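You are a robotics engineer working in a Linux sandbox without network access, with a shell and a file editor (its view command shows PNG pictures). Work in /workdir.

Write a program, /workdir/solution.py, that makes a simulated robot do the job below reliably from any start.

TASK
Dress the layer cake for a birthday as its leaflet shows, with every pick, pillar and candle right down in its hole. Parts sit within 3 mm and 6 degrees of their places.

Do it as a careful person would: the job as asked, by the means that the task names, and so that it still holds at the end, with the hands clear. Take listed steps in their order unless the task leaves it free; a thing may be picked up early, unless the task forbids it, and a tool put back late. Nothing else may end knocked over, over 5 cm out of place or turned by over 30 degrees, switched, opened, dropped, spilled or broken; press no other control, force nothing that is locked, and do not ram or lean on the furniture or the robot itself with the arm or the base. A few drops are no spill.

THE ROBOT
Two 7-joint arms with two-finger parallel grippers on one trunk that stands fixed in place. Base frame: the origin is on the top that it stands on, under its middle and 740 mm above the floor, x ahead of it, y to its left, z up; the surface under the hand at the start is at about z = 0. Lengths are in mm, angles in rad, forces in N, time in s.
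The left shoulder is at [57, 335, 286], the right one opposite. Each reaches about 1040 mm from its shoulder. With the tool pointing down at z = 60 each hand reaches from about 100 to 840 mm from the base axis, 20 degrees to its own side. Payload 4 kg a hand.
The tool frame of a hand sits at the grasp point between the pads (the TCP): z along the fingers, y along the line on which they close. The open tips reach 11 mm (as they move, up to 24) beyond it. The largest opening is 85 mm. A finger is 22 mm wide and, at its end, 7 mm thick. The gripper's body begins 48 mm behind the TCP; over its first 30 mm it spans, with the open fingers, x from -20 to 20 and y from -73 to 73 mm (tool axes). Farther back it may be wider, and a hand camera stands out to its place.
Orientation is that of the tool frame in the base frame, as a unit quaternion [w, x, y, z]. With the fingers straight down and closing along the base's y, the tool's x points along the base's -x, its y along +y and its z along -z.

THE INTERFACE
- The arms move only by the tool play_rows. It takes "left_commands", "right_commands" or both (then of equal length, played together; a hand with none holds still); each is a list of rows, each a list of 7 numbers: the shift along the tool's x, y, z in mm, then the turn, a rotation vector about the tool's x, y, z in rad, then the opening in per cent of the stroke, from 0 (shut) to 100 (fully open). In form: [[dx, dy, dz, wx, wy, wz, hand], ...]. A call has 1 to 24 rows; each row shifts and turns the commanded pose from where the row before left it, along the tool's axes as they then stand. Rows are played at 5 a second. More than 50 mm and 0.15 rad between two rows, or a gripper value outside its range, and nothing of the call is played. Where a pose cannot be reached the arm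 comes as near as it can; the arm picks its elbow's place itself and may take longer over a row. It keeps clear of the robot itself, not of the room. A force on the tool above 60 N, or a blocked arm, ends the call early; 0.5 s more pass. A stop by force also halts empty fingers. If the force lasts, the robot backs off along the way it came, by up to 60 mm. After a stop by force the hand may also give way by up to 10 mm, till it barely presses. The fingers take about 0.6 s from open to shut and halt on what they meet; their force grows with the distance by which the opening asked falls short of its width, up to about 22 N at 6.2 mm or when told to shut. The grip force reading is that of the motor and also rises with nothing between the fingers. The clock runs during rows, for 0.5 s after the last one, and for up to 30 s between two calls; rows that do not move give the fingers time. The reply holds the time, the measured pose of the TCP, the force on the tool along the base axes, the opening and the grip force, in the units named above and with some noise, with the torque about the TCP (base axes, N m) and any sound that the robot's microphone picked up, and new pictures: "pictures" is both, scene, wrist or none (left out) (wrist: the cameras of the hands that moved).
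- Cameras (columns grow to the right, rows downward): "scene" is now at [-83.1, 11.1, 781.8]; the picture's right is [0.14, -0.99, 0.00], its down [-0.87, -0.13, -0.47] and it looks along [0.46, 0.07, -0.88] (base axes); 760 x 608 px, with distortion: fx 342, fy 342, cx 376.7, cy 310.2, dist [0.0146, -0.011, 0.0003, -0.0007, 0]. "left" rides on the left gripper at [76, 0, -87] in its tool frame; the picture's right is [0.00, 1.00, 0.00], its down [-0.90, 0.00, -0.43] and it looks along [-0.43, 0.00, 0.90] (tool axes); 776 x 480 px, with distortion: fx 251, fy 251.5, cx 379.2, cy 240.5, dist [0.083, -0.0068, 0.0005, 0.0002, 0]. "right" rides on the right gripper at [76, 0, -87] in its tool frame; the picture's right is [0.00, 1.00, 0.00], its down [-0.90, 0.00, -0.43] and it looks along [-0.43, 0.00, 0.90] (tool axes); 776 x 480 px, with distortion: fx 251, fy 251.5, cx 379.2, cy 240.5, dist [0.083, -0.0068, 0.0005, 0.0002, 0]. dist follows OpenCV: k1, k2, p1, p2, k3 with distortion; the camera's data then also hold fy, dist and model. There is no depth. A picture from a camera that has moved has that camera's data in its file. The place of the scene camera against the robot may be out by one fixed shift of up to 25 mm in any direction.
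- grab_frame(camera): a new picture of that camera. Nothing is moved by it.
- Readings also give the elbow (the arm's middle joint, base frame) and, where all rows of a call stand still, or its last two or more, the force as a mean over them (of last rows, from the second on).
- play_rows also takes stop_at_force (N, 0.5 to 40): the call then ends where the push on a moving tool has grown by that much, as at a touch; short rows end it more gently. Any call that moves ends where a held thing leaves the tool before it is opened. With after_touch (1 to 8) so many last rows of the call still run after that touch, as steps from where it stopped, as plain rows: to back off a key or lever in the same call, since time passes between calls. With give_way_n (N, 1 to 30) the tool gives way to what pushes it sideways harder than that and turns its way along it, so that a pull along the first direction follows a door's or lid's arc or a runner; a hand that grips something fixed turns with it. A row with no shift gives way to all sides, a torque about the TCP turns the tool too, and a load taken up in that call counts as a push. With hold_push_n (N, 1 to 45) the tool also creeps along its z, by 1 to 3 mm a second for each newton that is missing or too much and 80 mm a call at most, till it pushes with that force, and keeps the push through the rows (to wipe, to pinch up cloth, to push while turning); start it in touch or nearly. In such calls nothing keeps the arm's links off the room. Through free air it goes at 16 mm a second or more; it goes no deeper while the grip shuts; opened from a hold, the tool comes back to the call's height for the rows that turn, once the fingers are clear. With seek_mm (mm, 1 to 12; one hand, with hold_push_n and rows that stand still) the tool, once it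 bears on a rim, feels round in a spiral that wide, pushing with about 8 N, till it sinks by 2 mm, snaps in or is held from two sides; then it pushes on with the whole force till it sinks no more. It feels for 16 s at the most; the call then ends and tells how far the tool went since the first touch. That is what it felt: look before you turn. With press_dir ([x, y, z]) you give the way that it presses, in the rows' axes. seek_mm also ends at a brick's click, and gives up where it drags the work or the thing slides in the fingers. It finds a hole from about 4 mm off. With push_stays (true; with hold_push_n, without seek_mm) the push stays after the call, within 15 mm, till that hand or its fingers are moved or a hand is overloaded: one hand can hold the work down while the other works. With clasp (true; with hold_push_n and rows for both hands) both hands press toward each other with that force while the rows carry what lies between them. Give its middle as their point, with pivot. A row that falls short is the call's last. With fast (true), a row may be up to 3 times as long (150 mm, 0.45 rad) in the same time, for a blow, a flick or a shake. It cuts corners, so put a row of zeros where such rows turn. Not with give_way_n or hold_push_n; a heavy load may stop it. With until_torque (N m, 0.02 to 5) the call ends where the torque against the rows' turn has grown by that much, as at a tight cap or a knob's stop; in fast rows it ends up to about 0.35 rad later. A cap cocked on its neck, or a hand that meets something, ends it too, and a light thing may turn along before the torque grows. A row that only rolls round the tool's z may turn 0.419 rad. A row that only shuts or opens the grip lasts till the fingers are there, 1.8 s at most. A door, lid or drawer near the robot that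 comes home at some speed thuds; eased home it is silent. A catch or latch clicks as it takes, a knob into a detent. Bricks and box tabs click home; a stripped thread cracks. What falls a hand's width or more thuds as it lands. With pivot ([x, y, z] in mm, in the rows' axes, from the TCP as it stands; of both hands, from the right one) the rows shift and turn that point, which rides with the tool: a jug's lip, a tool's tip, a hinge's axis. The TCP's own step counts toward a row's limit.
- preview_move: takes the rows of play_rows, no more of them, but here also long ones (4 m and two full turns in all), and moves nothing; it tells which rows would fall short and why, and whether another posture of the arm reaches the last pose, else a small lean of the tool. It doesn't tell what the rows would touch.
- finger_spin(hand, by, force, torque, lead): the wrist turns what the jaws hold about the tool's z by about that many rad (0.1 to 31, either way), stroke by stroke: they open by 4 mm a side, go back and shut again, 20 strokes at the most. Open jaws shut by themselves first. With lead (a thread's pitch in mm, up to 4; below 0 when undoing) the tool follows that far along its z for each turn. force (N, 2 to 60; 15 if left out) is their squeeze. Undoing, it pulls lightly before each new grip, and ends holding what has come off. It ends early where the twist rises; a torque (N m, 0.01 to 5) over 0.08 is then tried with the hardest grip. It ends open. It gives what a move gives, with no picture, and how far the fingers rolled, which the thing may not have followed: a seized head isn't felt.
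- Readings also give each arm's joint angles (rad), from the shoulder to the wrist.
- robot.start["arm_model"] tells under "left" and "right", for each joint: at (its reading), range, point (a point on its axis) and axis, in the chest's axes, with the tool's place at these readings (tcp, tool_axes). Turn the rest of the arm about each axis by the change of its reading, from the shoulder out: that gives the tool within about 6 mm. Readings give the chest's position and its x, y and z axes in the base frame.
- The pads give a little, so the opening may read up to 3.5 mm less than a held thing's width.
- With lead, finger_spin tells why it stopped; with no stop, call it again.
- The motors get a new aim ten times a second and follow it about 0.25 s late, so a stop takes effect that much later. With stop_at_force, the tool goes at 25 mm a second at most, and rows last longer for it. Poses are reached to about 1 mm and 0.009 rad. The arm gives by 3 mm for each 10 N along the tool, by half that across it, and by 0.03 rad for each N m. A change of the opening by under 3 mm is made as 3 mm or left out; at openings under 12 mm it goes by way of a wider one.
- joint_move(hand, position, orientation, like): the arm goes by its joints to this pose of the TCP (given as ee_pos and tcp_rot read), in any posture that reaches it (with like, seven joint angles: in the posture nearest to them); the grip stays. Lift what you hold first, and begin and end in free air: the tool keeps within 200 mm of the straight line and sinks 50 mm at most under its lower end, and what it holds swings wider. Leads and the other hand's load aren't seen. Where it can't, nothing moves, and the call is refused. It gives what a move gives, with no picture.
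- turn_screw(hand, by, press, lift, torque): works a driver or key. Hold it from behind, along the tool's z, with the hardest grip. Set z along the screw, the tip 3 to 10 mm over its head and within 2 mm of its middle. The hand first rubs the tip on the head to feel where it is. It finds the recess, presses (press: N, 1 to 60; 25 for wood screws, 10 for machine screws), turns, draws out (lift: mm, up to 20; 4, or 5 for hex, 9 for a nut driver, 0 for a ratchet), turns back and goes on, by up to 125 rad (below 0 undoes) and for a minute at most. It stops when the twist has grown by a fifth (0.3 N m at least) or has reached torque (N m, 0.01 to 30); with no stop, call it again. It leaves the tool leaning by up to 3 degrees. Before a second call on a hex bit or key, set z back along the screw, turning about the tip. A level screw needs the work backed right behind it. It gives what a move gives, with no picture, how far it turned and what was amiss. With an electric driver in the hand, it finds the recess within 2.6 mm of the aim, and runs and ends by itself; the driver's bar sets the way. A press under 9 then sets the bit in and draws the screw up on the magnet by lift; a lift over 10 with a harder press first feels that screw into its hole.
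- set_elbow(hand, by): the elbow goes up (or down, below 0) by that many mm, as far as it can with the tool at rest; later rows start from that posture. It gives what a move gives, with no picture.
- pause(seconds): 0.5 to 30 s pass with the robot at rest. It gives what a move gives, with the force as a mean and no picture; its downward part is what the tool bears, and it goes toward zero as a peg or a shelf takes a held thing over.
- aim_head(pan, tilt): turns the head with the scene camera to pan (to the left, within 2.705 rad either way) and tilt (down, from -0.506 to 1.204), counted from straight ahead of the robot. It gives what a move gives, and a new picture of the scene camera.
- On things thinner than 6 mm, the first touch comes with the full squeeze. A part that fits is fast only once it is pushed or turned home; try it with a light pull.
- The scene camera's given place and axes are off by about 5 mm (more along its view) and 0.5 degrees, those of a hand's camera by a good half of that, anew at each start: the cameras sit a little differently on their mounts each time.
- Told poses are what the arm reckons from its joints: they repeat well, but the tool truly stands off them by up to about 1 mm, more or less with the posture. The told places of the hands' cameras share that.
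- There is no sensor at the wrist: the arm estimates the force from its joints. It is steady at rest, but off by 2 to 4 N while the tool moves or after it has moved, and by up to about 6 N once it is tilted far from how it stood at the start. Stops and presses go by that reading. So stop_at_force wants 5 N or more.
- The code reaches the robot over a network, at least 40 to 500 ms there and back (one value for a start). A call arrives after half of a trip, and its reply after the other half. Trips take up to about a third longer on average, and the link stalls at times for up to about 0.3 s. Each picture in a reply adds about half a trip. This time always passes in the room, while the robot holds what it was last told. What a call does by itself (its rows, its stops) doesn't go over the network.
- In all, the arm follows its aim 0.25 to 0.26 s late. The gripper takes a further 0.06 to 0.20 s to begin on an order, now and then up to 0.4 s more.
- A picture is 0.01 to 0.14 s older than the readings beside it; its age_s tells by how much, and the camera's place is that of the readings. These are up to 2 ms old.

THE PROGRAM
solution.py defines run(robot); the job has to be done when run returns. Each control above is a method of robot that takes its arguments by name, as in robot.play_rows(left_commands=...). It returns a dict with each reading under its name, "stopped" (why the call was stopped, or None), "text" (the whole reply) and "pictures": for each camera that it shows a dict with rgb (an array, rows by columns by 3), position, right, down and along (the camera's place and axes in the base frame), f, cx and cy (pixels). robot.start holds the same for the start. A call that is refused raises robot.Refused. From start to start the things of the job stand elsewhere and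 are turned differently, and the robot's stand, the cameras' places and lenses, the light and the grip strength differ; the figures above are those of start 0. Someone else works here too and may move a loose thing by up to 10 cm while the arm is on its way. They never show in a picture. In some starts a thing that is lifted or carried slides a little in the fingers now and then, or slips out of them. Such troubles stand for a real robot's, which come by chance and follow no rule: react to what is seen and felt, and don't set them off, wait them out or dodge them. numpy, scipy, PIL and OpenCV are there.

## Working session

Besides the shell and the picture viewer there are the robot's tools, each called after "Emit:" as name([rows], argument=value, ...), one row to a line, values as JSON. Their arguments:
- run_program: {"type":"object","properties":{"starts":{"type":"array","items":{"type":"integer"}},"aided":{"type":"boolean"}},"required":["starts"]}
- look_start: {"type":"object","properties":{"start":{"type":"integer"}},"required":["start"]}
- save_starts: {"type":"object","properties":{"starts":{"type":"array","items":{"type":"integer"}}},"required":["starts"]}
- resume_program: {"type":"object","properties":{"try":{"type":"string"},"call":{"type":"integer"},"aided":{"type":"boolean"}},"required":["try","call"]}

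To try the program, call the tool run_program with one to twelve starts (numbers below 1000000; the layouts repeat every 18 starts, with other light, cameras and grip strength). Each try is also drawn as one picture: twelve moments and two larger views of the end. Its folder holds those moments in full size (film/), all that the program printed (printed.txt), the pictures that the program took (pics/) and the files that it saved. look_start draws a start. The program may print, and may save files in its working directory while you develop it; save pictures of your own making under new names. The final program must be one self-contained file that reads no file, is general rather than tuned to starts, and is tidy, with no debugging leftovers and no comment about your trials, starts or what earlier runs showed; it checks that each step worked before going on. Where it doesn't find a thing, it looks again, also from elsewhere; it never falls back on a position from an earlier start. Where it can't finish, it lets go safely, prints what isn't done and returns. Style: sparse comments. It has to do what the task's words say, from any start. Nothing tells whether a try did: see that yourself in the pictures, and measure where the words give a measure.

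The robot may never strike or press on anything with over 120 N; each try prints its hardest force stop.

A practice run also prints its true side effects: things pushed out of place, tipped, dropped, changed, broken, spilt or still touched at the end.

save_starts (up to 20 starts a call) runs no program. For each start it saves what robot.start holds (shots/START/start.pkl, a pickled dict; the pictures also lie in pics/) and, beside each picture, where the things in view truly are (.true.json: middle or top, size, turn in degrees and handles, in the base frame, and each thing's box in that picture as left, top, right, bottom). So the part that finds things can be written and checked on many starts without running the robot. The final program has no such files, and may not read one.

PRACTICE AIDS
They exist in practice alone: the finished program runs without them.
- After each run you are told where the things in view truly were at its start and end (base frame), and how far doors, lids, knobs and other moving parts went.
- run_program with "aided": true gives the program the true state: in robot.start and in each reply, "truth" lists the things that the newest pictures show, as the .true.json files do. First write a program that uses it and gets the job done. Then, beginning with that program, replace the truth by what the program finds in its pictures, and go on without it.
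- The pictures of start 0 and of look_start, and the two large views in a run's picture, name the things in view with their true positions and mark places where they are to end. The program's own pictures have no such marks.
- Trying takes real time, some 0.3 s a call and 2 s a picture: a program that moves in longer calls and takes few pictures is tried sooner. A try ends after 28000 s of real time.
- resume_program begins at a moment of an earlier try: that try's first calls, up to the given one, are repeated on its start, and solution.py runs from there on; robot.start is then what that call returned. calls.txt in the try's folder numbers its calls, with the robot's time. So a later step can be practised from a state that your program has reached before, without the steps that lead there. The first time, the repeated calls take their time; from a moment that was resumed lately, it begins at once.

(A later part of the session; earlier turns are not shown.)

```bash
cd /workdir && wc -l src/*.py && cat src/h_job.py
```

```text
   116 src/a_math.py
   135 src/b_kin.py
   184 src/c_things.py
   465 src/d_view.py
   285 src/e_arm.py
   212 src/f_plan.py
   399 src/g_survey.py
   418 src/h_job.py
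  2214 total
# ---------------------------------------------------------------- the job

def seats(kind, mouths, yaw=0.0):
    return upright(*(mouths - DEPTH[kind] * Z).T, np.arctan2(mouths[:, 1], mouths[:, 0]) + yaw)


# The leaflet's steps: the kind of part, what bears it, and its poses on that.
STEPS = [(BEE, CAKE, seats(BEE, BEE_HOLES, np.pi / 2)),
         (PILLAR, CAKE, seats(PILLAR, PILLAR_HOLES + 0.6 * Z)),
         (PLATE, CAKE, seats(PLATE, grid(0, 0, CAKE_TOP + 51.6), np.pi / 3)),
         (HEXAGON, PLATE, seats(HEXAGON, CELLS + 4.5 * Z)),
         (HIVE, PLATE, seats(HIVE, grid(0, 0, 73))),
         (HOLDER, HEXAGON, seats(HOLDER, grid(0, 0, HEX_TOP))),
         (CANDLE, HOLDER, seats(CANDLE, grid(0, 0, 33)))]
# The openings by which the fingers close on a soft cake.
GENTLY = (52, 48.5, 45)
# Where to try, around the measured place, for a hole that was missed.
PROBES = np.vstack([np.zeros((2, 3)), ring(0, 1.2, 4)])
HOVER = 25


def misplacement(kind, pose, seat):
    """How far a part is off its seat, where 1 is the most that may pass."""
    middle = shift(kind.centre)
    error = untwist(inv(seat @ middle) @ pose @ middle)
    note("  off", error[:3], np.degrees(error[3:]))  #dev
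    lean = 0.055 if kind in (PLATE, HEXAGON) else 0.17
    return max(norm(error[:2]) / 3, abs(error[2]) / 2.8, norm(error[3:5]) / lean, bool(kind.symmetry) * abs(error[5]) / 0.09)


class Job(Survey):
    def __init__(self, robot):
        super().__init__(robot)
        self.seat_in_doubt = False
        self.spared = self.side_view = None
        self.nooks, self.vain_searches = [], 0

    def confirm(self, thing, view):
        """Measures a loose part and its neighbours anew."""
        there = self.refit(thing, [view])
        if thing.merit < SURE - 0.1 and thing.level is not None and thing.kind in STEMS:
            there = self.reconsider(thing, view)
        if not there:
            self.lose(thing)
            for rack in [rack for rack in self.things if stands_in(thing, rack)]:
                self.forget(rack, rack.centre)
            raise Trouble(f"the {thing.kind.name} is not where it was")
        self.review(view, thing, *[rack for rack in self.things if stands_in(thing, rack)])
        for other in self.around(thing):
            if other.kind in COUNTS and not other.placed and distance(thing.centre, [other]) < 50:
                if not self.refit(other, [view], 2.0) and other.kind not in STEMS and not stands_in(thing, other):
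                    self.forget(other, other.centre)
                    raise Trouble(f"the {other.kind.name} has been moved")
        self.views.append(view)
        self.find(False, 1)

    def inspect(self, thing):
        """Looks at a part till it has been seen well from two sides."""
        for _ in range(2):
            close = [view for view in thing.views if view.scale(thing.centre) > 0.9]
            ways = np.array([unit(view.eye - thing.centre) for view in close]).reshape(-1, 3)
            if close and (thing.kind not in STEMS or thing.merit > SURE - 0.1 and (ways @ ways.T).min() < 0.92):
                return
            near = np.vstack([thing.centre, apply(thing.pose, thing.kind.balls[::5, :3])])
            self.confirm(thing, self.look(near, 170, 25, apart=close, but=[thing]))

    def pick(self, thing, seat):
        """Takes a part up; returns the arm that has it. One that can't be had where it lies is pushed away."""
        with contextlib.suppress(NoWay):
            self.inspect(thing)
        stubborn = thing.level == 0 and thing.failures % 4 == 0
        for arm, goal, width, use in () if stubborn else pick_plans(self.arms, thing, seat, self.spared):
            arm.opening = width + PLAY
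            if arm.try_travel(np.array([arm.above(goal, 75), goal])):
                break
        else:
            self.push_free(thing)
            raise Trouble(f"the {thing.kind.name} can't be gripped where it is")
        planned = inv(goal) @ thing.pose
        note("  plan", arm.name, use, "w", width, "gap %.1f" % lane(goal, width, arm.obstacles(thing)), goal[:3, 2], planned[:3, 3], planned[:3, 2])  #dev
        for level in (75, 35):
            arm.move(shift(level * Z) @ goal, 20, stop_at_force=10)
            self.confirm(thing, self.snap(arm)[0])
            goal = follow(goal, planned, thing)
            if lane(goal, width, arm.obstacles(thing)) < 0.3 or norm(untwist(inv(arm.pose) @ goal)[3:]) > 0.25:
                raise NoWay(f"the {thing.kind.name} lies otherwise than it seemed")
        arm.move(shift(12 * Z) @ goal, 5, stop_at_force=7)
        aim = arm.settle(goal, 12, 0.7)
        arm.follow(line(arm.aim, aim, 2.5), stop_at_force=6)
        arm.settle(goal, 0, 0.35, 2)
        for opening in GENTLY if thing.kind is HEXAGON else [0]:
            arm.set_opening(opening)
        note("  closed", arm.width, untwist(inv(goal) @ arm.pose)[:3], arm.force, truth(thing))  #dev
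        if not max(width - 5, 2) < arm.width < width + 4 and thing.kind is not HEXAGON:
            arm.set_opening(width + PLAY)
            self.lose(thing)
            raise Trouble(f"the fingers missed the {thing.kind.name}")
        arm.hold(thing, use)
        arm.follow(line(aim, shift(45 * Z) @ aim, 8))
        arm.rise()
        self.check_hold(arm)
        return arm

    def push_free(self, wanted):
        """Pushes a part out of a corner of the table with shut fingers; a part that lies against it goes first."""
        heap = [thing for thing in self.around(wanted) if thing.kind in STEMS and thing.level == 0
                and room(place_balls(thing.pose, thing.kind.balls), [wanted]) < 8] + [wanted]
        for thing, arm, way in (plan for part in heap if part.level == 0
                                for plan in push_plans(self.arms, part, self.table, self.nooks)):
            arm.opening = 0
            if arm.try_travel(np.array([arm.above(way[0]), *way])):
                break
        else:
            raise NoWay(f"the {wanted.kind.name} can't be got at")
        note("  push", thing.kind.name, arm.name, way[2][:3, 2], way[3][:3, 3] - way[2][:3, 3])  #dev
        self.nooks.append(thing.centre)
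        arm.move(way[0], 20, stop_at_force=10)
        self.confirm(thing, self.snap(arm)[0])
        if room(arm.hand(way[2]), [thing]) < 1:
            raise NoWay(f"the {thing.kind.name} lies otherwise than it seemed")
        try:
            arm.follow(polyline([arm.pose, way[1], shift(15 * Z) @ way[2]], 8), stop_at_force=8)
            aim = arm.settle(way[2], 15, 0.8)
            arm.follow(line(arm.aim, aim, 2.5), stop_at_force=6)
            for part in [part for part in heap if part in self.things]:
                self.forget(part, wanted.centre + (way[3][:3, 3] - way[2][:3, 3]) * (thing is wanted))
            arm.follow(line(aim, aim @ inv(way[2]) @ way[3], 4), stop_at_force=6)
        finally:
            lifted = shift((way[1][2, 3] - arm.pose[2, 3]) * Z) @ arm.pose
            arm.follow(polyline([arm.pose, lifted, lifted @ shift(-70 * Z)], 15))

    def check_hold(self, arm):
        thing = arm.held
        gone = arm.width < 2
        if thing.kind is HEXAGON:
            views = self.snap(arm)
            gone = (agreement(HEXAGON, thing.pose, views[0], self.around(thing))[0] < 0
                    and self.fit_grip(arm, views)[1] < 0.45)
        if gone:
            note("  GONE", truth(thing))  #dev
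            arm.held = None
            self.forget(thing, thing.centre)
            raise Trouble(f"the {thing.kind.name} has left the fingers")

    def measure_grip(self, arm, views):
        grip, match = self.fit_grip(arm, views)
        if match < 0.3 + 0.1 * (arm.held.kind is HEXAGON):
            raise Trouble(f"the {arm.held.kind.name} can't be made out in the hand")
        arm.grip, arm.held.pose = grip, arm.pose @ grip

    def hand_over(self, giver):
        thing, taker = giver.held, giver.other
        width = TOP_GRIP[thing.kind][1]

        def grips():
            free = receiving_grips(thing.kind, giver.grip, giver.width)
            if not len(free):
                raise NoWay(f"the other hand can't get at the {thing.kind.name}")
            return free

        def ways(give, take):
            return np.array([give, give @ shift(-70 * Z)]), np.array([take @ shift(-60 * Z), take])

        taker.opening = width + 2 * PLAY
        for give, take in meetings(giver, taker, grips(), self.cake):
            out, into = ways(give, take)
            if taker.posture_for(into) is not None and giver.try_travel(out):
                break
        else:
            raise NoWay("the hands find no place to meet")
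        if not taker.try_travel(into, True):
            taker.travel(into)
            giver.travel(out, True)
        for standoff in (30, 0):
            self.check_hold(giver)
            self.measure_grip(giver, self.snap(taker, giver))
            options = thing.pose @ grips()
            take = options[norm(untwist(inv(take) @ options)[:, 3:]).argmin()]
            taker.move(take @ shift(-standoff * Z), 6, stop_at_force=8)
        taker.settle(take, 0, 0.7)
        taker.set_opening(0)
        note("  taken", taker.width, taker.force, giver.force, truth(thing))  #dev
        if taker.width < width - 6:
            taker.set_opening(width + 2 * PLAY)
            raise Trouble(f"the {taker.name} hand missed the {thing.kind.name}")
        giver.held = None
        giver.set_opening(giver.width + 14)
        taker.hold(thing, "place")
        giver.move(giver.pose @ shift(-70 * Z), 15)
        self.check_hold(taker)
        return taker

    def align(self, view, base):
        """Shifts a view so that it shows a thing where that is known to be."""
        seen = fit_nearby(base.kind, base.pose, [view], self.around(base), loose(1.5, 0.001), base.centre - view.eye)[0]
        view.told = shift(base.pose[:3, 3] - seen[:3, 3]) @ view.told
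        note("  side off", base.pose[:3, 3] - seen[:3, 3])  #dev

    def both_views(self, arm, base):
        """Pictures from both hands, made to agree on the thing that is to bear a part."""
        own, self.side_view = self.snap(arm, arm.other)
        if not self.refit(base, [own], 1.0):
            raise Trouble(f"the {base.kind.name} is not where it was")
        self.align(self.side_view, base)
        return [own, self.side_view]

    def sight(self, arm, base, seat):
        """Measures the held part and its seat; returns the hand's pose with the part on that."""
        self.measure_grip(arm, self.both_views(arm, base))
        return nearest(arm.held, base.pose @ seat) @ inv(arm.grip)

    def line_up(self, arm, base, seat, goal):
        thing = arm.held
        for _ in range(3):
            arm.move(shift((DEPTH[thing.kind] + HOVER) * Z) @ goal, 8)
            last, goal = goal, self.sight(arm, base, seat)
            if lane(goal, TOP_GRIP[thing.kind][1], arm.obstacles()) < 0:
                raise Trouble(f"the {thing.kind.name} has slid in the fingers")
            step = untwist(inv(last) @ goal)
            if norm(step[:3]) < 2 and norm(step[3:]) < 0.04:
                break
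        return goal

    def insert(self, arm, base, seat):
        thing = arm.held
        kind, depth = thing.kind, DEPTH[thing.kind]
        goals = placings(arm, arm.grip, thing, base.pose @ seat)
        if not any(arm.try_travel(np.array([arm.above(goal, depth + 60), goal])) for goal in goals):
            raise NoWay(f"the {kind.name} can't be brought to its place")
        self.check_hold(arm)
        own = self.snap(arm)[0]
        if not self.refit(base, [own]):
            raise Trouble(f"the {base.kind.name} is not where it was")
        goal = nearest(thing, base.pose @ seat) @ inv(arm.grip)
        arm.move(shift((depth + HOVER) * Z) @ goal, 5, stop_at_force=8)
        mouth = (base.pose @ seat)[:3, 3] + depth * Z
        apart = [own, self.side_view] if arm.tries > 1 and self.seat_in_doubt else [own]
        self.aim_camera(mouth + np.array([14, 5, 22, 32, 42])[:, None] * Z, 160, 56, apart=apart, but=[thing])
        self.seat_in_doubt = True
        for probe in PROBES:
            goal = self.line_up(arm, base, seat, goal)
            arm.move(shift(probe + (depth + 5) * Z) @ goal, 5)
            aim = arm.settle(shift(probe) @ goal, depth + 5, 0.35)
            note("  tip", truth(thing))  #dev
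            if arm.lower(aim, depth, kind is HEXAGON) < 2.1:
                return self.release(arm)
            arm.follow(line(arm.aim, shift((depth + 12) * Z) @ aim, 6))
            if is_askew(kind, arm.width):
                arm.use = "move"
                break
        raise Trouble(f"the {kind.name} does not go into its place")

    def release(self, arm):
        thing, arm.held = arm.held, None
        thing.views, thing.level = [], None
        arm.set_opening(max(arm.width, TOP_GRIP[thing.kind][1]) + PLAY)
        arm.follow(line(arm.aim, shift(45 * Z) @ arm.aim, 9))

    def check_seat(self, kind, base, seat, views):
        """Notes what the views show on a seat; tells whether that is its part, right down."""
        goal = base.pose @ seat
        supposed = [thing for thing in self.all(kind) if not thing.placed and norm(thing.pose[:3, 3] - goal[:3, 3]) < 30]
        for thing in supposed:
            self.forget(thing, thing.centre)
        merit, pose = 0, goal
        for up in np.arange(0, DEPTH[kind] + 3, 4.5):
            if merit < 0.55:
                found, match, count = fit(kind, shift(up * Z) @ goal, views, self.around(), loose(2, 0.08), exact=2)
                merit, pose = max((merit, pose), (match * count / (count + 8) - 0.05 * (up > 0), found), key=lambda one: one[0])
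        note("  seated %.2f n %d" % (merit, count), truth(Thing(kind, pose)))  #dev
        if merit < 0.33:
            return False
        thing = self.add(kind, pose)
        thing.failures = sum(other.failures for other in supposed)
        if misplacement(kind, pose, goal) < 0.95 + 0.05 * thing.failures:
            thing.pose, thing.placed = upright(*pose[:2, 3], goal[2, 3], yaw_of(pose)), True
            base.riders.append(thing)
            self.seat_in_doubt, self.spared = False, None
        return thing.placed

    def check_seat_again(self, kind, base, seat):
        self.seat_in_doubt = False
        near = apply(base.pose @ seat, np.vstack([kind.centre + DEPTH[kind] / 2 * Z, kind.balls[::5, :3]]))
        loose_parts = [thing for thing in self.all(kind) if not thing.placed]
        views = [self.look(near, 170, 30, but=loose_parts)]
        self.refit(base, views)
        views.append(self.look(near, 170, 50, apart=views, but=loose_parts))
        self.align(views[1], base)
        return self.check_seat(kind, base, seat, views)

    def put_down(self, arm):
        """Lays the held part on a free place of the table."""
        thing = arm.held
        spots = self.table.points[::23]
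        costs = norm(spots - self.cake.pose[:3, 3]) / 150 + crampedness(spots, thing, arm.obstacles())
        lying = shift(-thing.centre) @ thing.pose
        if arm.pose[2, 2] > -0.45:
            lying = turn("y", np.pi) @ arm.grip
        parts = shift(spots[np.argsort(costs)[:30]])[:, None] @ turn("z", rad(np.arange(0, 360, 30))) @ lying
        poses = parts.reshape(-1, 4, 4) @ inv(arm.grip)
        poses = shift((0.5 - height(arm.hand(poses[0]))) * Z) @ poses
        poses = poses[room(arm.hand(poses), arm.obstacles()) > 15]
        for goal in poses[np.argsort(arm.awkwardness(poses))[:30]]:
            if arm.try_travel(np.array([arm.above(goal), goal])):
                arm.move(shift(15 * Z) @ goal, 5, stop_at_force=8)
                arm.play(line(arm.aim, goal, 1.5), stop_at_force=5)
                self.forget(thing, thing.centre)
                self.release(arm)
                return arm.rise()
        raise NoWay(f"there is no free place for the {thing.kind.name}")

    def recover(self):
        """Brings both hands into free air and out of the scene camera's sight of the cake."""
        for arm in self.arms:
            if arm.other.held and norm(arm.other.held.centre - arm.pose[:3, 3]) < 55:
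                arm.move(arm.pose @ shift(-70 * Z), 15)
        for arm in self.arms:
            arm.rise()
            if arm.held:
                self.check_hold(arm)
        if self.cake:
            self.clear_sight()

    def choose(self, kind):
        """The part to take next: one that has got onto the cake, or else the one with the most room."""
        if self.astray & set(self.missing()):
            self.search(self.astray, 3, True)
        self.astray = set()
        if kind in self.missing():
            self.search([kind, RACK_SEATS.get(kind, [kind])[0]], 16, True)
        parts = [thing for thing in self.all(kind) if not thing.placed]
        if not parts:
            self.start_afresh()
            self.vain_searches += 1
            raise (Lost if self.vain_searches > 6 else Trouble)(f"no {kind.name} is to be seen")
        self.vain_searches = 0
        thing = max(parts, key=lambda part: (distance(part.centre, self.around(part)) - 100 * part.failures
                                             + 600 * (part.centre[2] > CAKE_TOP - 10)))
        note("==", kind.name, truth(thing))  #dev
        thing.failures += 1
        return thing

    def mount(self, kind, base, seat):
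        self.views = [self.overview()]
        self.track_cake(self.views[0])
        arm = next((arm for arm in self.arms if arm.held), None)
        if not arm and self.seat_in_doubt and self.check_seat_again(kind, base, seat):
            return
        arm = arm or self.pick(self.choose(kind), base.pose @ seat)
        arm.tries += 1
        if arm.use == "move" or arm.tries > 2:
            self.spared = arm if arm.use == "place" else None
            self.put_down(arm)
            raise Trouble(f"the {kind.name} has to be gripped anew")
        if arm.use == "hand over":
            arm = self.hand_over(arm)
        self.insert(arm, base, seat)
        if not self.check_seat(kind, base, seat, self.both_views(arm, base)):
            raise Trouble(f"the {kind.name} does not sit in its place")

    def insist(self, action, tries):
        """Tries a step till it works, and leaves the hands in free air."""
        for attempt in range(1, tries + 1):
            if attempt % 12 == 0:
                self.start_afresh()
            try:
                for arm in self.arms:
                    arm.rise()
                return action()
            except (Trouble, ValueError, IndexError) as trouble:
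                last = trouble
                note("!! ", trouble if isinstance(trouble, Trouble) else traceback.format_exc())  #dev
            for _ in range(3):
                with contextlib.suppress(Trouble):
                    self.recover()
                    break
            if isinstance(last, Lost):
                break
        raise Trouble(last)

    def finish(self):
        """Leaves both hands empty and clear of the cake."""
        for arm in self.arms:
            if arm.held:
                self.put_down(arm)
        self.recover()


def follow(goal, planned, thing):
    """The grip that keeps its place on a part whose pose has been measured anew."""
    part = thing.pose if thing.kind.symmetry else frame(thing.pose[:3, 3], thing.pose[:3, 2], (goal @ planned)[:3, 0])
    moved = part @ inv(planned)
    return shift(Z * max(goal[2, 3] - moved[2, 3], 0) * (goal[2, 3] < 32)) @ moved


def nearest(thing, seat):
    """The seat, turned by the part's symmetry to where the part stands now."""
    angle = yaw_of(inv(seat) @ thing.pose)
    return seat @ turn("z", angle - (wrap(angle, 2 * np.pi / thing.kind.symmetry) if thing.kind.symmetry else 0))


def run(robot):
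    job = Job(robot)
    watch(job)  #dev
    done = 0
    try:
        job.insist(job.get_bearings, 4)
        job.insist(lambda: job.search(COUNTS, 14, False), 3)
        surveyed(job)  #dev
        for kind, bearer, poses in STEPS:
            for base in job.all(bearer):
                for seat in poses:
                    job.insist(lambda: job.mount(kind, base, seat), 45)
            done += 1
    except Trouble as trouble:
        print(f"Not done: {', '.join(step[0].name for step in STEPS[done:])} ({trouble}).")
    with contextlib.suppress(Trouble):
        job.insist(job.finish, 3)
```

```bash
cd /workdir && cat src/e_arm.py && cat t/h2.py
```

```text
# ---------------------------------------------------------------- moving an arm

TRAVEL_HEIGHT = 110.0
BERTH = 50.0
TOUCH_FORCE = 3.0
WIGGLE = 1.7


class Arm:
    def __init__(self, robot, name, things):
        self.robot, self.name, self.things = robot, name, things
        self.side = 1 if name == "left" else -1
        self.other = None
        self.opening = 20.0
        self.held = self.grip = self.use = None
        self.tries = 0
        self.random = np.random.default_rng(1)
        self.read(robot.start)
        self.aim = self.pose

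    def read(self, reply):
        self.pose = shift(reply[self.name + "_ee_pos"])
        self.pose[:3, :3] = Rotation.from_quat(np.roll(reply[self.name + "_tcp_rot"], -1)).as_matrix()
        self.q = np.array(reply[self.name + "_joint angles"], float)
        self.width = reply[self.name + "_gripper_width"]
        self.force = np.array(reply[self.name + "_ft_force"], float)
        if self.held:
            self.held.pose = self.pose @ self.grip

    def call(self, control, **arguments):
        try:
            reply = getattr(self.robot, control)(**arguments)
        except self.robot.Refused as refusal:
            raise NoWay(f"{control} was refused: {refusal}") from refusal
        self.read(reply)
        self.other.read(reply)
        if reply["stopped"]:
            self.aim = self.pose
        return reply

    def hold(self, thing, use):
        self.held, self.use, self.tries = thing, use, 0
        self.grip = squared(thing.kind, inv(self.pose) @ thing.pose, self.width)

    def rows(self, poses):
        """The rows through the poses. They count from the last aim, unless the arm is far off that."""
        error = untwist(inv(self.aim) @ self.pose)
        if norm(error[:3]) > 3 or norm(error[3:]) > 0.02:
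            self.aim = self.pose
        steps = untwist(inv(np.concatenate([self.aim[None], poses[:-1]])) @ poses)
        self.aim = poses[-1]
        return np.c_[steps, np.full(len(steps), 100 * self.opening / STROKE)].tolist()

    def play(self, poses, **options):
        """Plays a row to each pose; returns why that was stopped, if it was.

        A light hold is at times told as lost; the move then goes on."""
        for _ in range(len(poses) // 24 + 8):
            stopped = self.call("play_rows", **{self.name + "_commands": self.rows(poses[:24])}, **options)["stopped"]
            if not stopped:
                poses = poses[24:]
            elif "left the tool" in stopped and all(arm.width > 2 for arm in (self, self.other) if arm.held):
                first = norm(untwist(inv(self.pose) @ poses[:24]) * [1, 1, 1, 300, 300, 300]).argmin()
                poses = np.concatenate([line(self.pose, poses[first]), poses[first + 1:]])
                continue
            if stopped or not len(poses):
                break
        return stopped

    def follow(self, poses, **options):
        stopped = self.play(poses, **options)
        if stopped or norm(self.pose[:3, 3] - poses[-1, :3, 3]) > 8:
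            raise Trouble(f"the {self.name} arm did not get there: {stopped}")

    def move(self, goal, step=40.0, **options):
        self.follow(line(self.pose, goal, step), **options)

    def above(self, pose, least=0):
        """The nearest pose straight above that is in free air."""
        poses = shift(np.arange(least, 260, 10)[:, None] * Z) @ pose
        hand, things = self.hand(poses), [thing for thing in self.obstacles() if thing.kind is not TRUNK]
        gaps = np.minimum(room(hand, things), height(hand) - TRAVEL_HEIGHT + 20)
        return poses[np.argmax(gaps.clip(max=22) - 0.03 * np.arange(len(poses)))]

    def rise(self):
        """Goes straight up into free air, or as far as the joints allow."""
        poses = line(self.pose, self.above(self.pose), 20)
        in_reach = slack(track(self.q, self.side, poses)) > min(0.1, slack(self.q) - 0.05)
        poses = poses[np.logical_and.accumulate(in_reach)]
        if len(poses) and poses[-1, 2, 3] > self.pose[2, 3] + 1:
            self.follow(poses)

    def settle(self, goal, level, within, steps=7):
        """Corrects the aim till the hand truly stands at some level over a goal; returns the aim for the goal."""
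        tip = (self.grip[:3, 3] if self.held else finger_reach(self.opening) * Z)[None]
        for _ in range(steps):
            miss = (apply(goal, tip) - apply(self.pose, tip))[0] + level * Z
            if norm(miss * [1, 1, 0.5]) < within:
                break
            self.follow((shift(0.6 * miss) @ self.aim)[None])
        note("   settle", _, miss.round(2))  #dev
        return shift(-level * Z) @ self.aim

    def lower(self, goal, depth, wiggle):
        """Steps down into a hole, most finely at its rim and its end; returns the height from which the hand is borne.

        With wiggle, each step just under the rim is a small circle."""
        rim = np.arange(depth + 4.2, max(depth - 5, 2), -0.8)
        forces, borne = [], 0
        for level in np.r_[rim, np.arange(rim[-1] - 2, 2.5, -2), np.arange(2, -0.5, -0.8)]:
            circle = ring(level, WIGGLE, 8)[:8 * (wiggle and rim[-1] <= level < depth)]
            stopped = self.play(shift(np.vstack([circle, level * Z])) @ goal)
            push = self.force[2] - np.median(forces[:5]) if len(forces) > 1 else 0
            borne = max(borne, level) if stopped or push > TOUCH_FORCE else 0
            if stopped or push > TOUCH_FORCE + 1.5 * (2 < level < rim[-1]):
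                note("   felt %.1f" % borne, np.round(forces, 1), self.force, untwist(inv(self.aim) @ self.pose)[:3], stopped)  #dev
                break
            forces.append(self.force[2])
        else: note("   free", np.round(forces, 1), self.force, untwist(inv(self.aim) @ self.pose)[:3])  #dev
        return borne

    def stay(self):
        return [0.0] * 6 + [100 * self.opening / STROKE]

    def set_opening(self, width):
        self.opening = float(np.clip(width, 0, STROKE))
        self.call("play_rows", **{self.name + "_commands": [self.stay()] * 2})

    def hand(self, poses):
        """Balls for the hand and for what it holds."""
        balls = hand_balls(round(self.width if self.held else self.opening))
        if self.held:
            balls = np.vstack([balls, place_balls(self.grip, self.held.kind.balls)])
        return place_balls(poses, balls)

    def bulk(self, q):
        return np.concatenate([self.hand(links(q, self.side)[-1]), limb_balls(q, self.side)], -2)

    def obstacles(self, *but):
        return [t for t in self.things if t not in (self.held, self.other.held) + but]

    def limb_room(self, q):
        """The clearance of the links, also that of the hand from its own upper arm."""
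        limbs, hand = limb_balls(q, self.side), self.hand(links(q, self.side)[-1])[..., PAD_BALLS::3, None, :]
        own = norm(hand[..., :3] - limbs[..., None, 8:, :3]) - hand[..., 3] - limbs[..., None, 8:, 3]
        return np.minimum.reduce([room(limbs[..., :11, :], self.obstacles()), height(limbs) - 100, own.min((-1, -2))])

    def free_room(self, q, shared=True):
        """The clearance of the whole arm on its travels; shared counts the other arm in."""
        hand = self.hand(links(q, self.side)[-1])
        gap = np.minimum.reduce([self.limb_room(q), room(hand, self.obstacles()), height(hand) - TRAVEL_HEIGHT + 20])
        return np.minimum(gap, ball_gap(self.bulk(q), self.other.bulk(self.other.q)) - 10) if shared else gap

    def can_follow(self, q, poses, shared=False):
        """Whether the joints and links allow the straight ways through the poses."""
        if len(poses) < 2:
            return np.ones(q.shape[:-1], bool)
        path = track(q, self.side, polyline(poses))
        gap = self.limb_room(path)
        if shared:
            gap = np.minimum(gap, ball_gap(self.bulk(path)[..., ::2, :], limb_balls(self.other.q, -self.side)) - 10)
        return (slack(path).min(0) > 0.17) & (gap.min(0) > 5)

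    def awkwardness(self, poses):
        q = postures(poses, self.side)
        return (strain(q, self.side) + 0.35 * np.abs(q - self.q).max(-1)).min(-1)

    def posture_for(self, poses, shared=False):
        """The best posture at the first of the poses from which the others can be followed."""
        q = postures(poses[0], self.side)
        q = pull(q[slack(q) > 0.17], self.side, poses[0])
        if len(q):
            q = q[self.free_room(q, shared) > 8]
        if len(q):
            q = q[self.can_follow(q, poses, shared)]
        return q[np.argmin(strain(q, self.side) + 0.3 * norm(q - self.q))] if len(q) else None

    def fill(self, way):
        """For each leg of a route, the postures along it, a row apart."""
        legs = []
        for start, end in zip(way, way[1:]):
            tools = links(np.linspace(start, end, 30), self.side)[-1]
            steps = untwist(inv(tools[:-1]) @ tools[1:])
            length = np.cumsum(np.r_[0, np.maximum(norm(steps[:, :3]) / 44, norm(steps[:, 3:]) / 0.13) + 1e-6])
            marks = np.linspace(0, length[-1], int(length[-1]) + 2)[1:]
            legs.append(start + np.interp(marks, length, np.linspace(0, 1, 30))[:, None] * (end - start))
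        return legs

    def gives_berth(self, ends, path):
        """Whether a path keeps off all things, and well off the cake and the leaflet, but near its ends."""
        tools = links(np.vstack([ends, path]), self.side)[-1]
        hand, away = self.hand(tools), norm(tools[:, None, :3, 3] - tools[:2, :3, 3])
        shunned = [thing for thing in self.obstacles() if thing.placed or thing.kind is LEAFLET]
        return all((gaps > (gaps[:2] - 3 + 0.3 * away).min(1).clip(max=most)).all()
                   for gaps, most in ((room(hand, shunned), BERTH), (room(hand, self.obstacles()), 20)))

    def route(self, poses, shared):
        """The legs of a way through free air along which the joints can run evenly."""
        goal = self.posture_for(poses, shared)
        if goal is not None:
            ends = np.array([self.q, goal])
            margin = min(20, self.free_room(ends, shared).min() - 3)
            tools = links(ends, self.side)[-1]
            vias = [ends[:0]]
            for away in (70 * Z, 150 * Z, 230 * Z, -100 * tools[:, :3, 2], 70 * Z - 100 * tools[:, :3, 2]):
                clear = track(ends, self.side, shift(np.linspace(0, 1, 4)[1:, None, None] * away) @ tools)[-1]
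                vias += [clear[:1], clear[1:], clear]
            random = ends.mean(0) + self.random.normal(size=(300, 7)) * np.linspace(0.15, 0.8, 300)[:, None]
            for i, via in enumerate(random[slack(random) > 0.17][:150]):
                vias.append(np.array([clear[0], via, clear[1]]) if i % 2 else via[None])
            for via in vias:
                if not len(via) or slack(via).min() > 0.17 and self.free_room(via, shared).min() > margin:
                    legs = self.fill([self.q, *via, goal])
                    path = np.vstack(legs)
                    if all(self.gives_berth(ends, part) and self.free_room(part, shared).min() > margin
                           for part in (path[::-5], path)):
                        return legs
        raise NoWay(f"the {self.name} arm finds no way")

    def rows_serve(self, start, path, poses):
        """Whether rows, in which the elbow goes its own way, do as well as the postures of a path."""
        if not len(path):
            return True
        real = track(start, self.side, links(path, self.side)[-1])
        return (slack(real).min() > min(0.17, slack(start) - 0.02)
                and self.free_room(real).min() > min(12, self.free_room(np.array([start, path[-1]])).min() - 6)
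                and strain(real[-1], self.side) < strain(path[-1], self.side) + 0.6
                and self.can_follow(real[-1], poses, True))

    def travel(self, poses, shared=False):
        """Goes through free air to the first of the poses, ready to follow the others.

        The other arm makes way, unless shared says that it has to stay."""
        if not shared:
            path = np.vstack([self.q, *self.route(poses, False)])
            ahead = track(path[-1], self.side, polyline(poses)) if len(poses) > 1 else path[:0]
            self.other.make_way(self.bulk(np.vstack([path, ahead]))[:, PAD_BALLS:].reshape(-1, 4))
        legs = self.route(poses, True)
        path = np.vstack(legs)
        tools = np.concatenate([links(path[:-1], self.side)[-1], poses[:1]])
        if not self.rows_serve(self.q, path, poses):
            apart = np.flatnonzero(ball_gap(self.hand(tools), self.other.hand(self.other.pose)) > 55)
            if not len(apart) or not self.rows_serve(path[apart[-1]], path[apart[-1] + 1:], poses):
                raise NoWay(f"the {self.name} arm has no room to swing")
            if apart[0]:
                self.follow(tools[:apart[0] + 1])
            for i in np.cumsum([len(leg) for leg in legs]) - 1:
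                if apart[0] < i < apart[-1]:
                    self.swing(path[i])
            self.swing(path[apart[-1]])
            tools = tools[min(apart[-1] + 1, len(tools) - 1):]
        self.follow(tools)

    def try_travel(self, poses, shared=False):
        try:
            self.travel(poses, shared)
        except NoWay:
            return False
        return True

    def swing(self, q):
        tool = links(q, self.side)[-1]
        quaternion = np.roll(Rotation.from_matrix(tool[:3, :3]).as_quat(), 1)
        stopped = self.call("joint_move", hand=self.name, position=tool[:3, 3].tolist(),
                            orientation=quaternion.tolist(), like=q.tolist())["stopped"]
        if stopped:
            raise Trouble(f"the {self.name} arm was stopped: {stopped}")
        self.aim = tool

    def make_way(self, swept):
        """Gets as far out of some balls as it can."""
        swept = swept[np.unique(np.round(swept / 25), axis=0, return_index=True)[1]]
        now = ball_gap(self.bulk(self.q), swept)
        if now > 45:
            return
        bearing, far, z, roll = combos(rad(np.arange(-20, 130, 20)) * self.side, (340, 440), (230, 340, 450), rad([0, 90, -90]))
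        places = (shoulder(self.side) + heading(bearing) * far[:, None]) * [1, 1, 0] + Z * z[:, None]
        poses = frame(places, -Z, self.pose[:3, 0] + 1e-3 * X) @ turn("z", roll)
        q = postures(poses, self.side)
        cost = strain(q, self.side) + np.abs(q - self.q).max(-1)
        gaps = ball_gap(self.bulk(q[np.arange(len(q)), cost.argmin(1)])[:, ::2], swept)
        cost = cost.min(1) + np.maximum(90 - gaps, 0) / 15 + 50 * (gaps < now + 10)
        any(self.try_travel(poses[i:i + 1], True) for i in np.argsort(cost)[:40] if cost[i] < 50)


"""widths and grip forces in hexagon picks"""
import sys,pickle,glob,re; sys.path.insert(0,'/workdir')
from ds import stream
for f in sorted(sum((glob.glob('/workdir/runs/'+a) for a in sys.argv[1:]),[])):
    C=stream(f+'/calls.pkl'); log=open(f+'/log.txt').read().splitlines(); arm=None; w=0
    for j,l in enumerate(log):
        m=re.search(r'plan (\w+) [\w ]+? w (\d+)',l)
        if m: arm,w=m[1],int(m[2])
        if 'closed' in l and w==50:
            k=int(l.split()[1]); rest=' '.join(log[j:j+16]); rest=rest.split('== ')[0]
            s=' '.join('%4.1f/%-4.1f%s'%(c['o'][arm+'_gripper_width'],c['o'][arm+'_grip_force'],'*' if c['o']['stopped'] else ' ') for c in C[k-4:k+5])
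            g=re.search(r'grip hexagon cake match \S+ \S+ n \d+ d (\[.*?\])',rest)
            print(f[-12:],arm[0],s,'GONE' if 'GONE' in rest else '',g and g[1])
```

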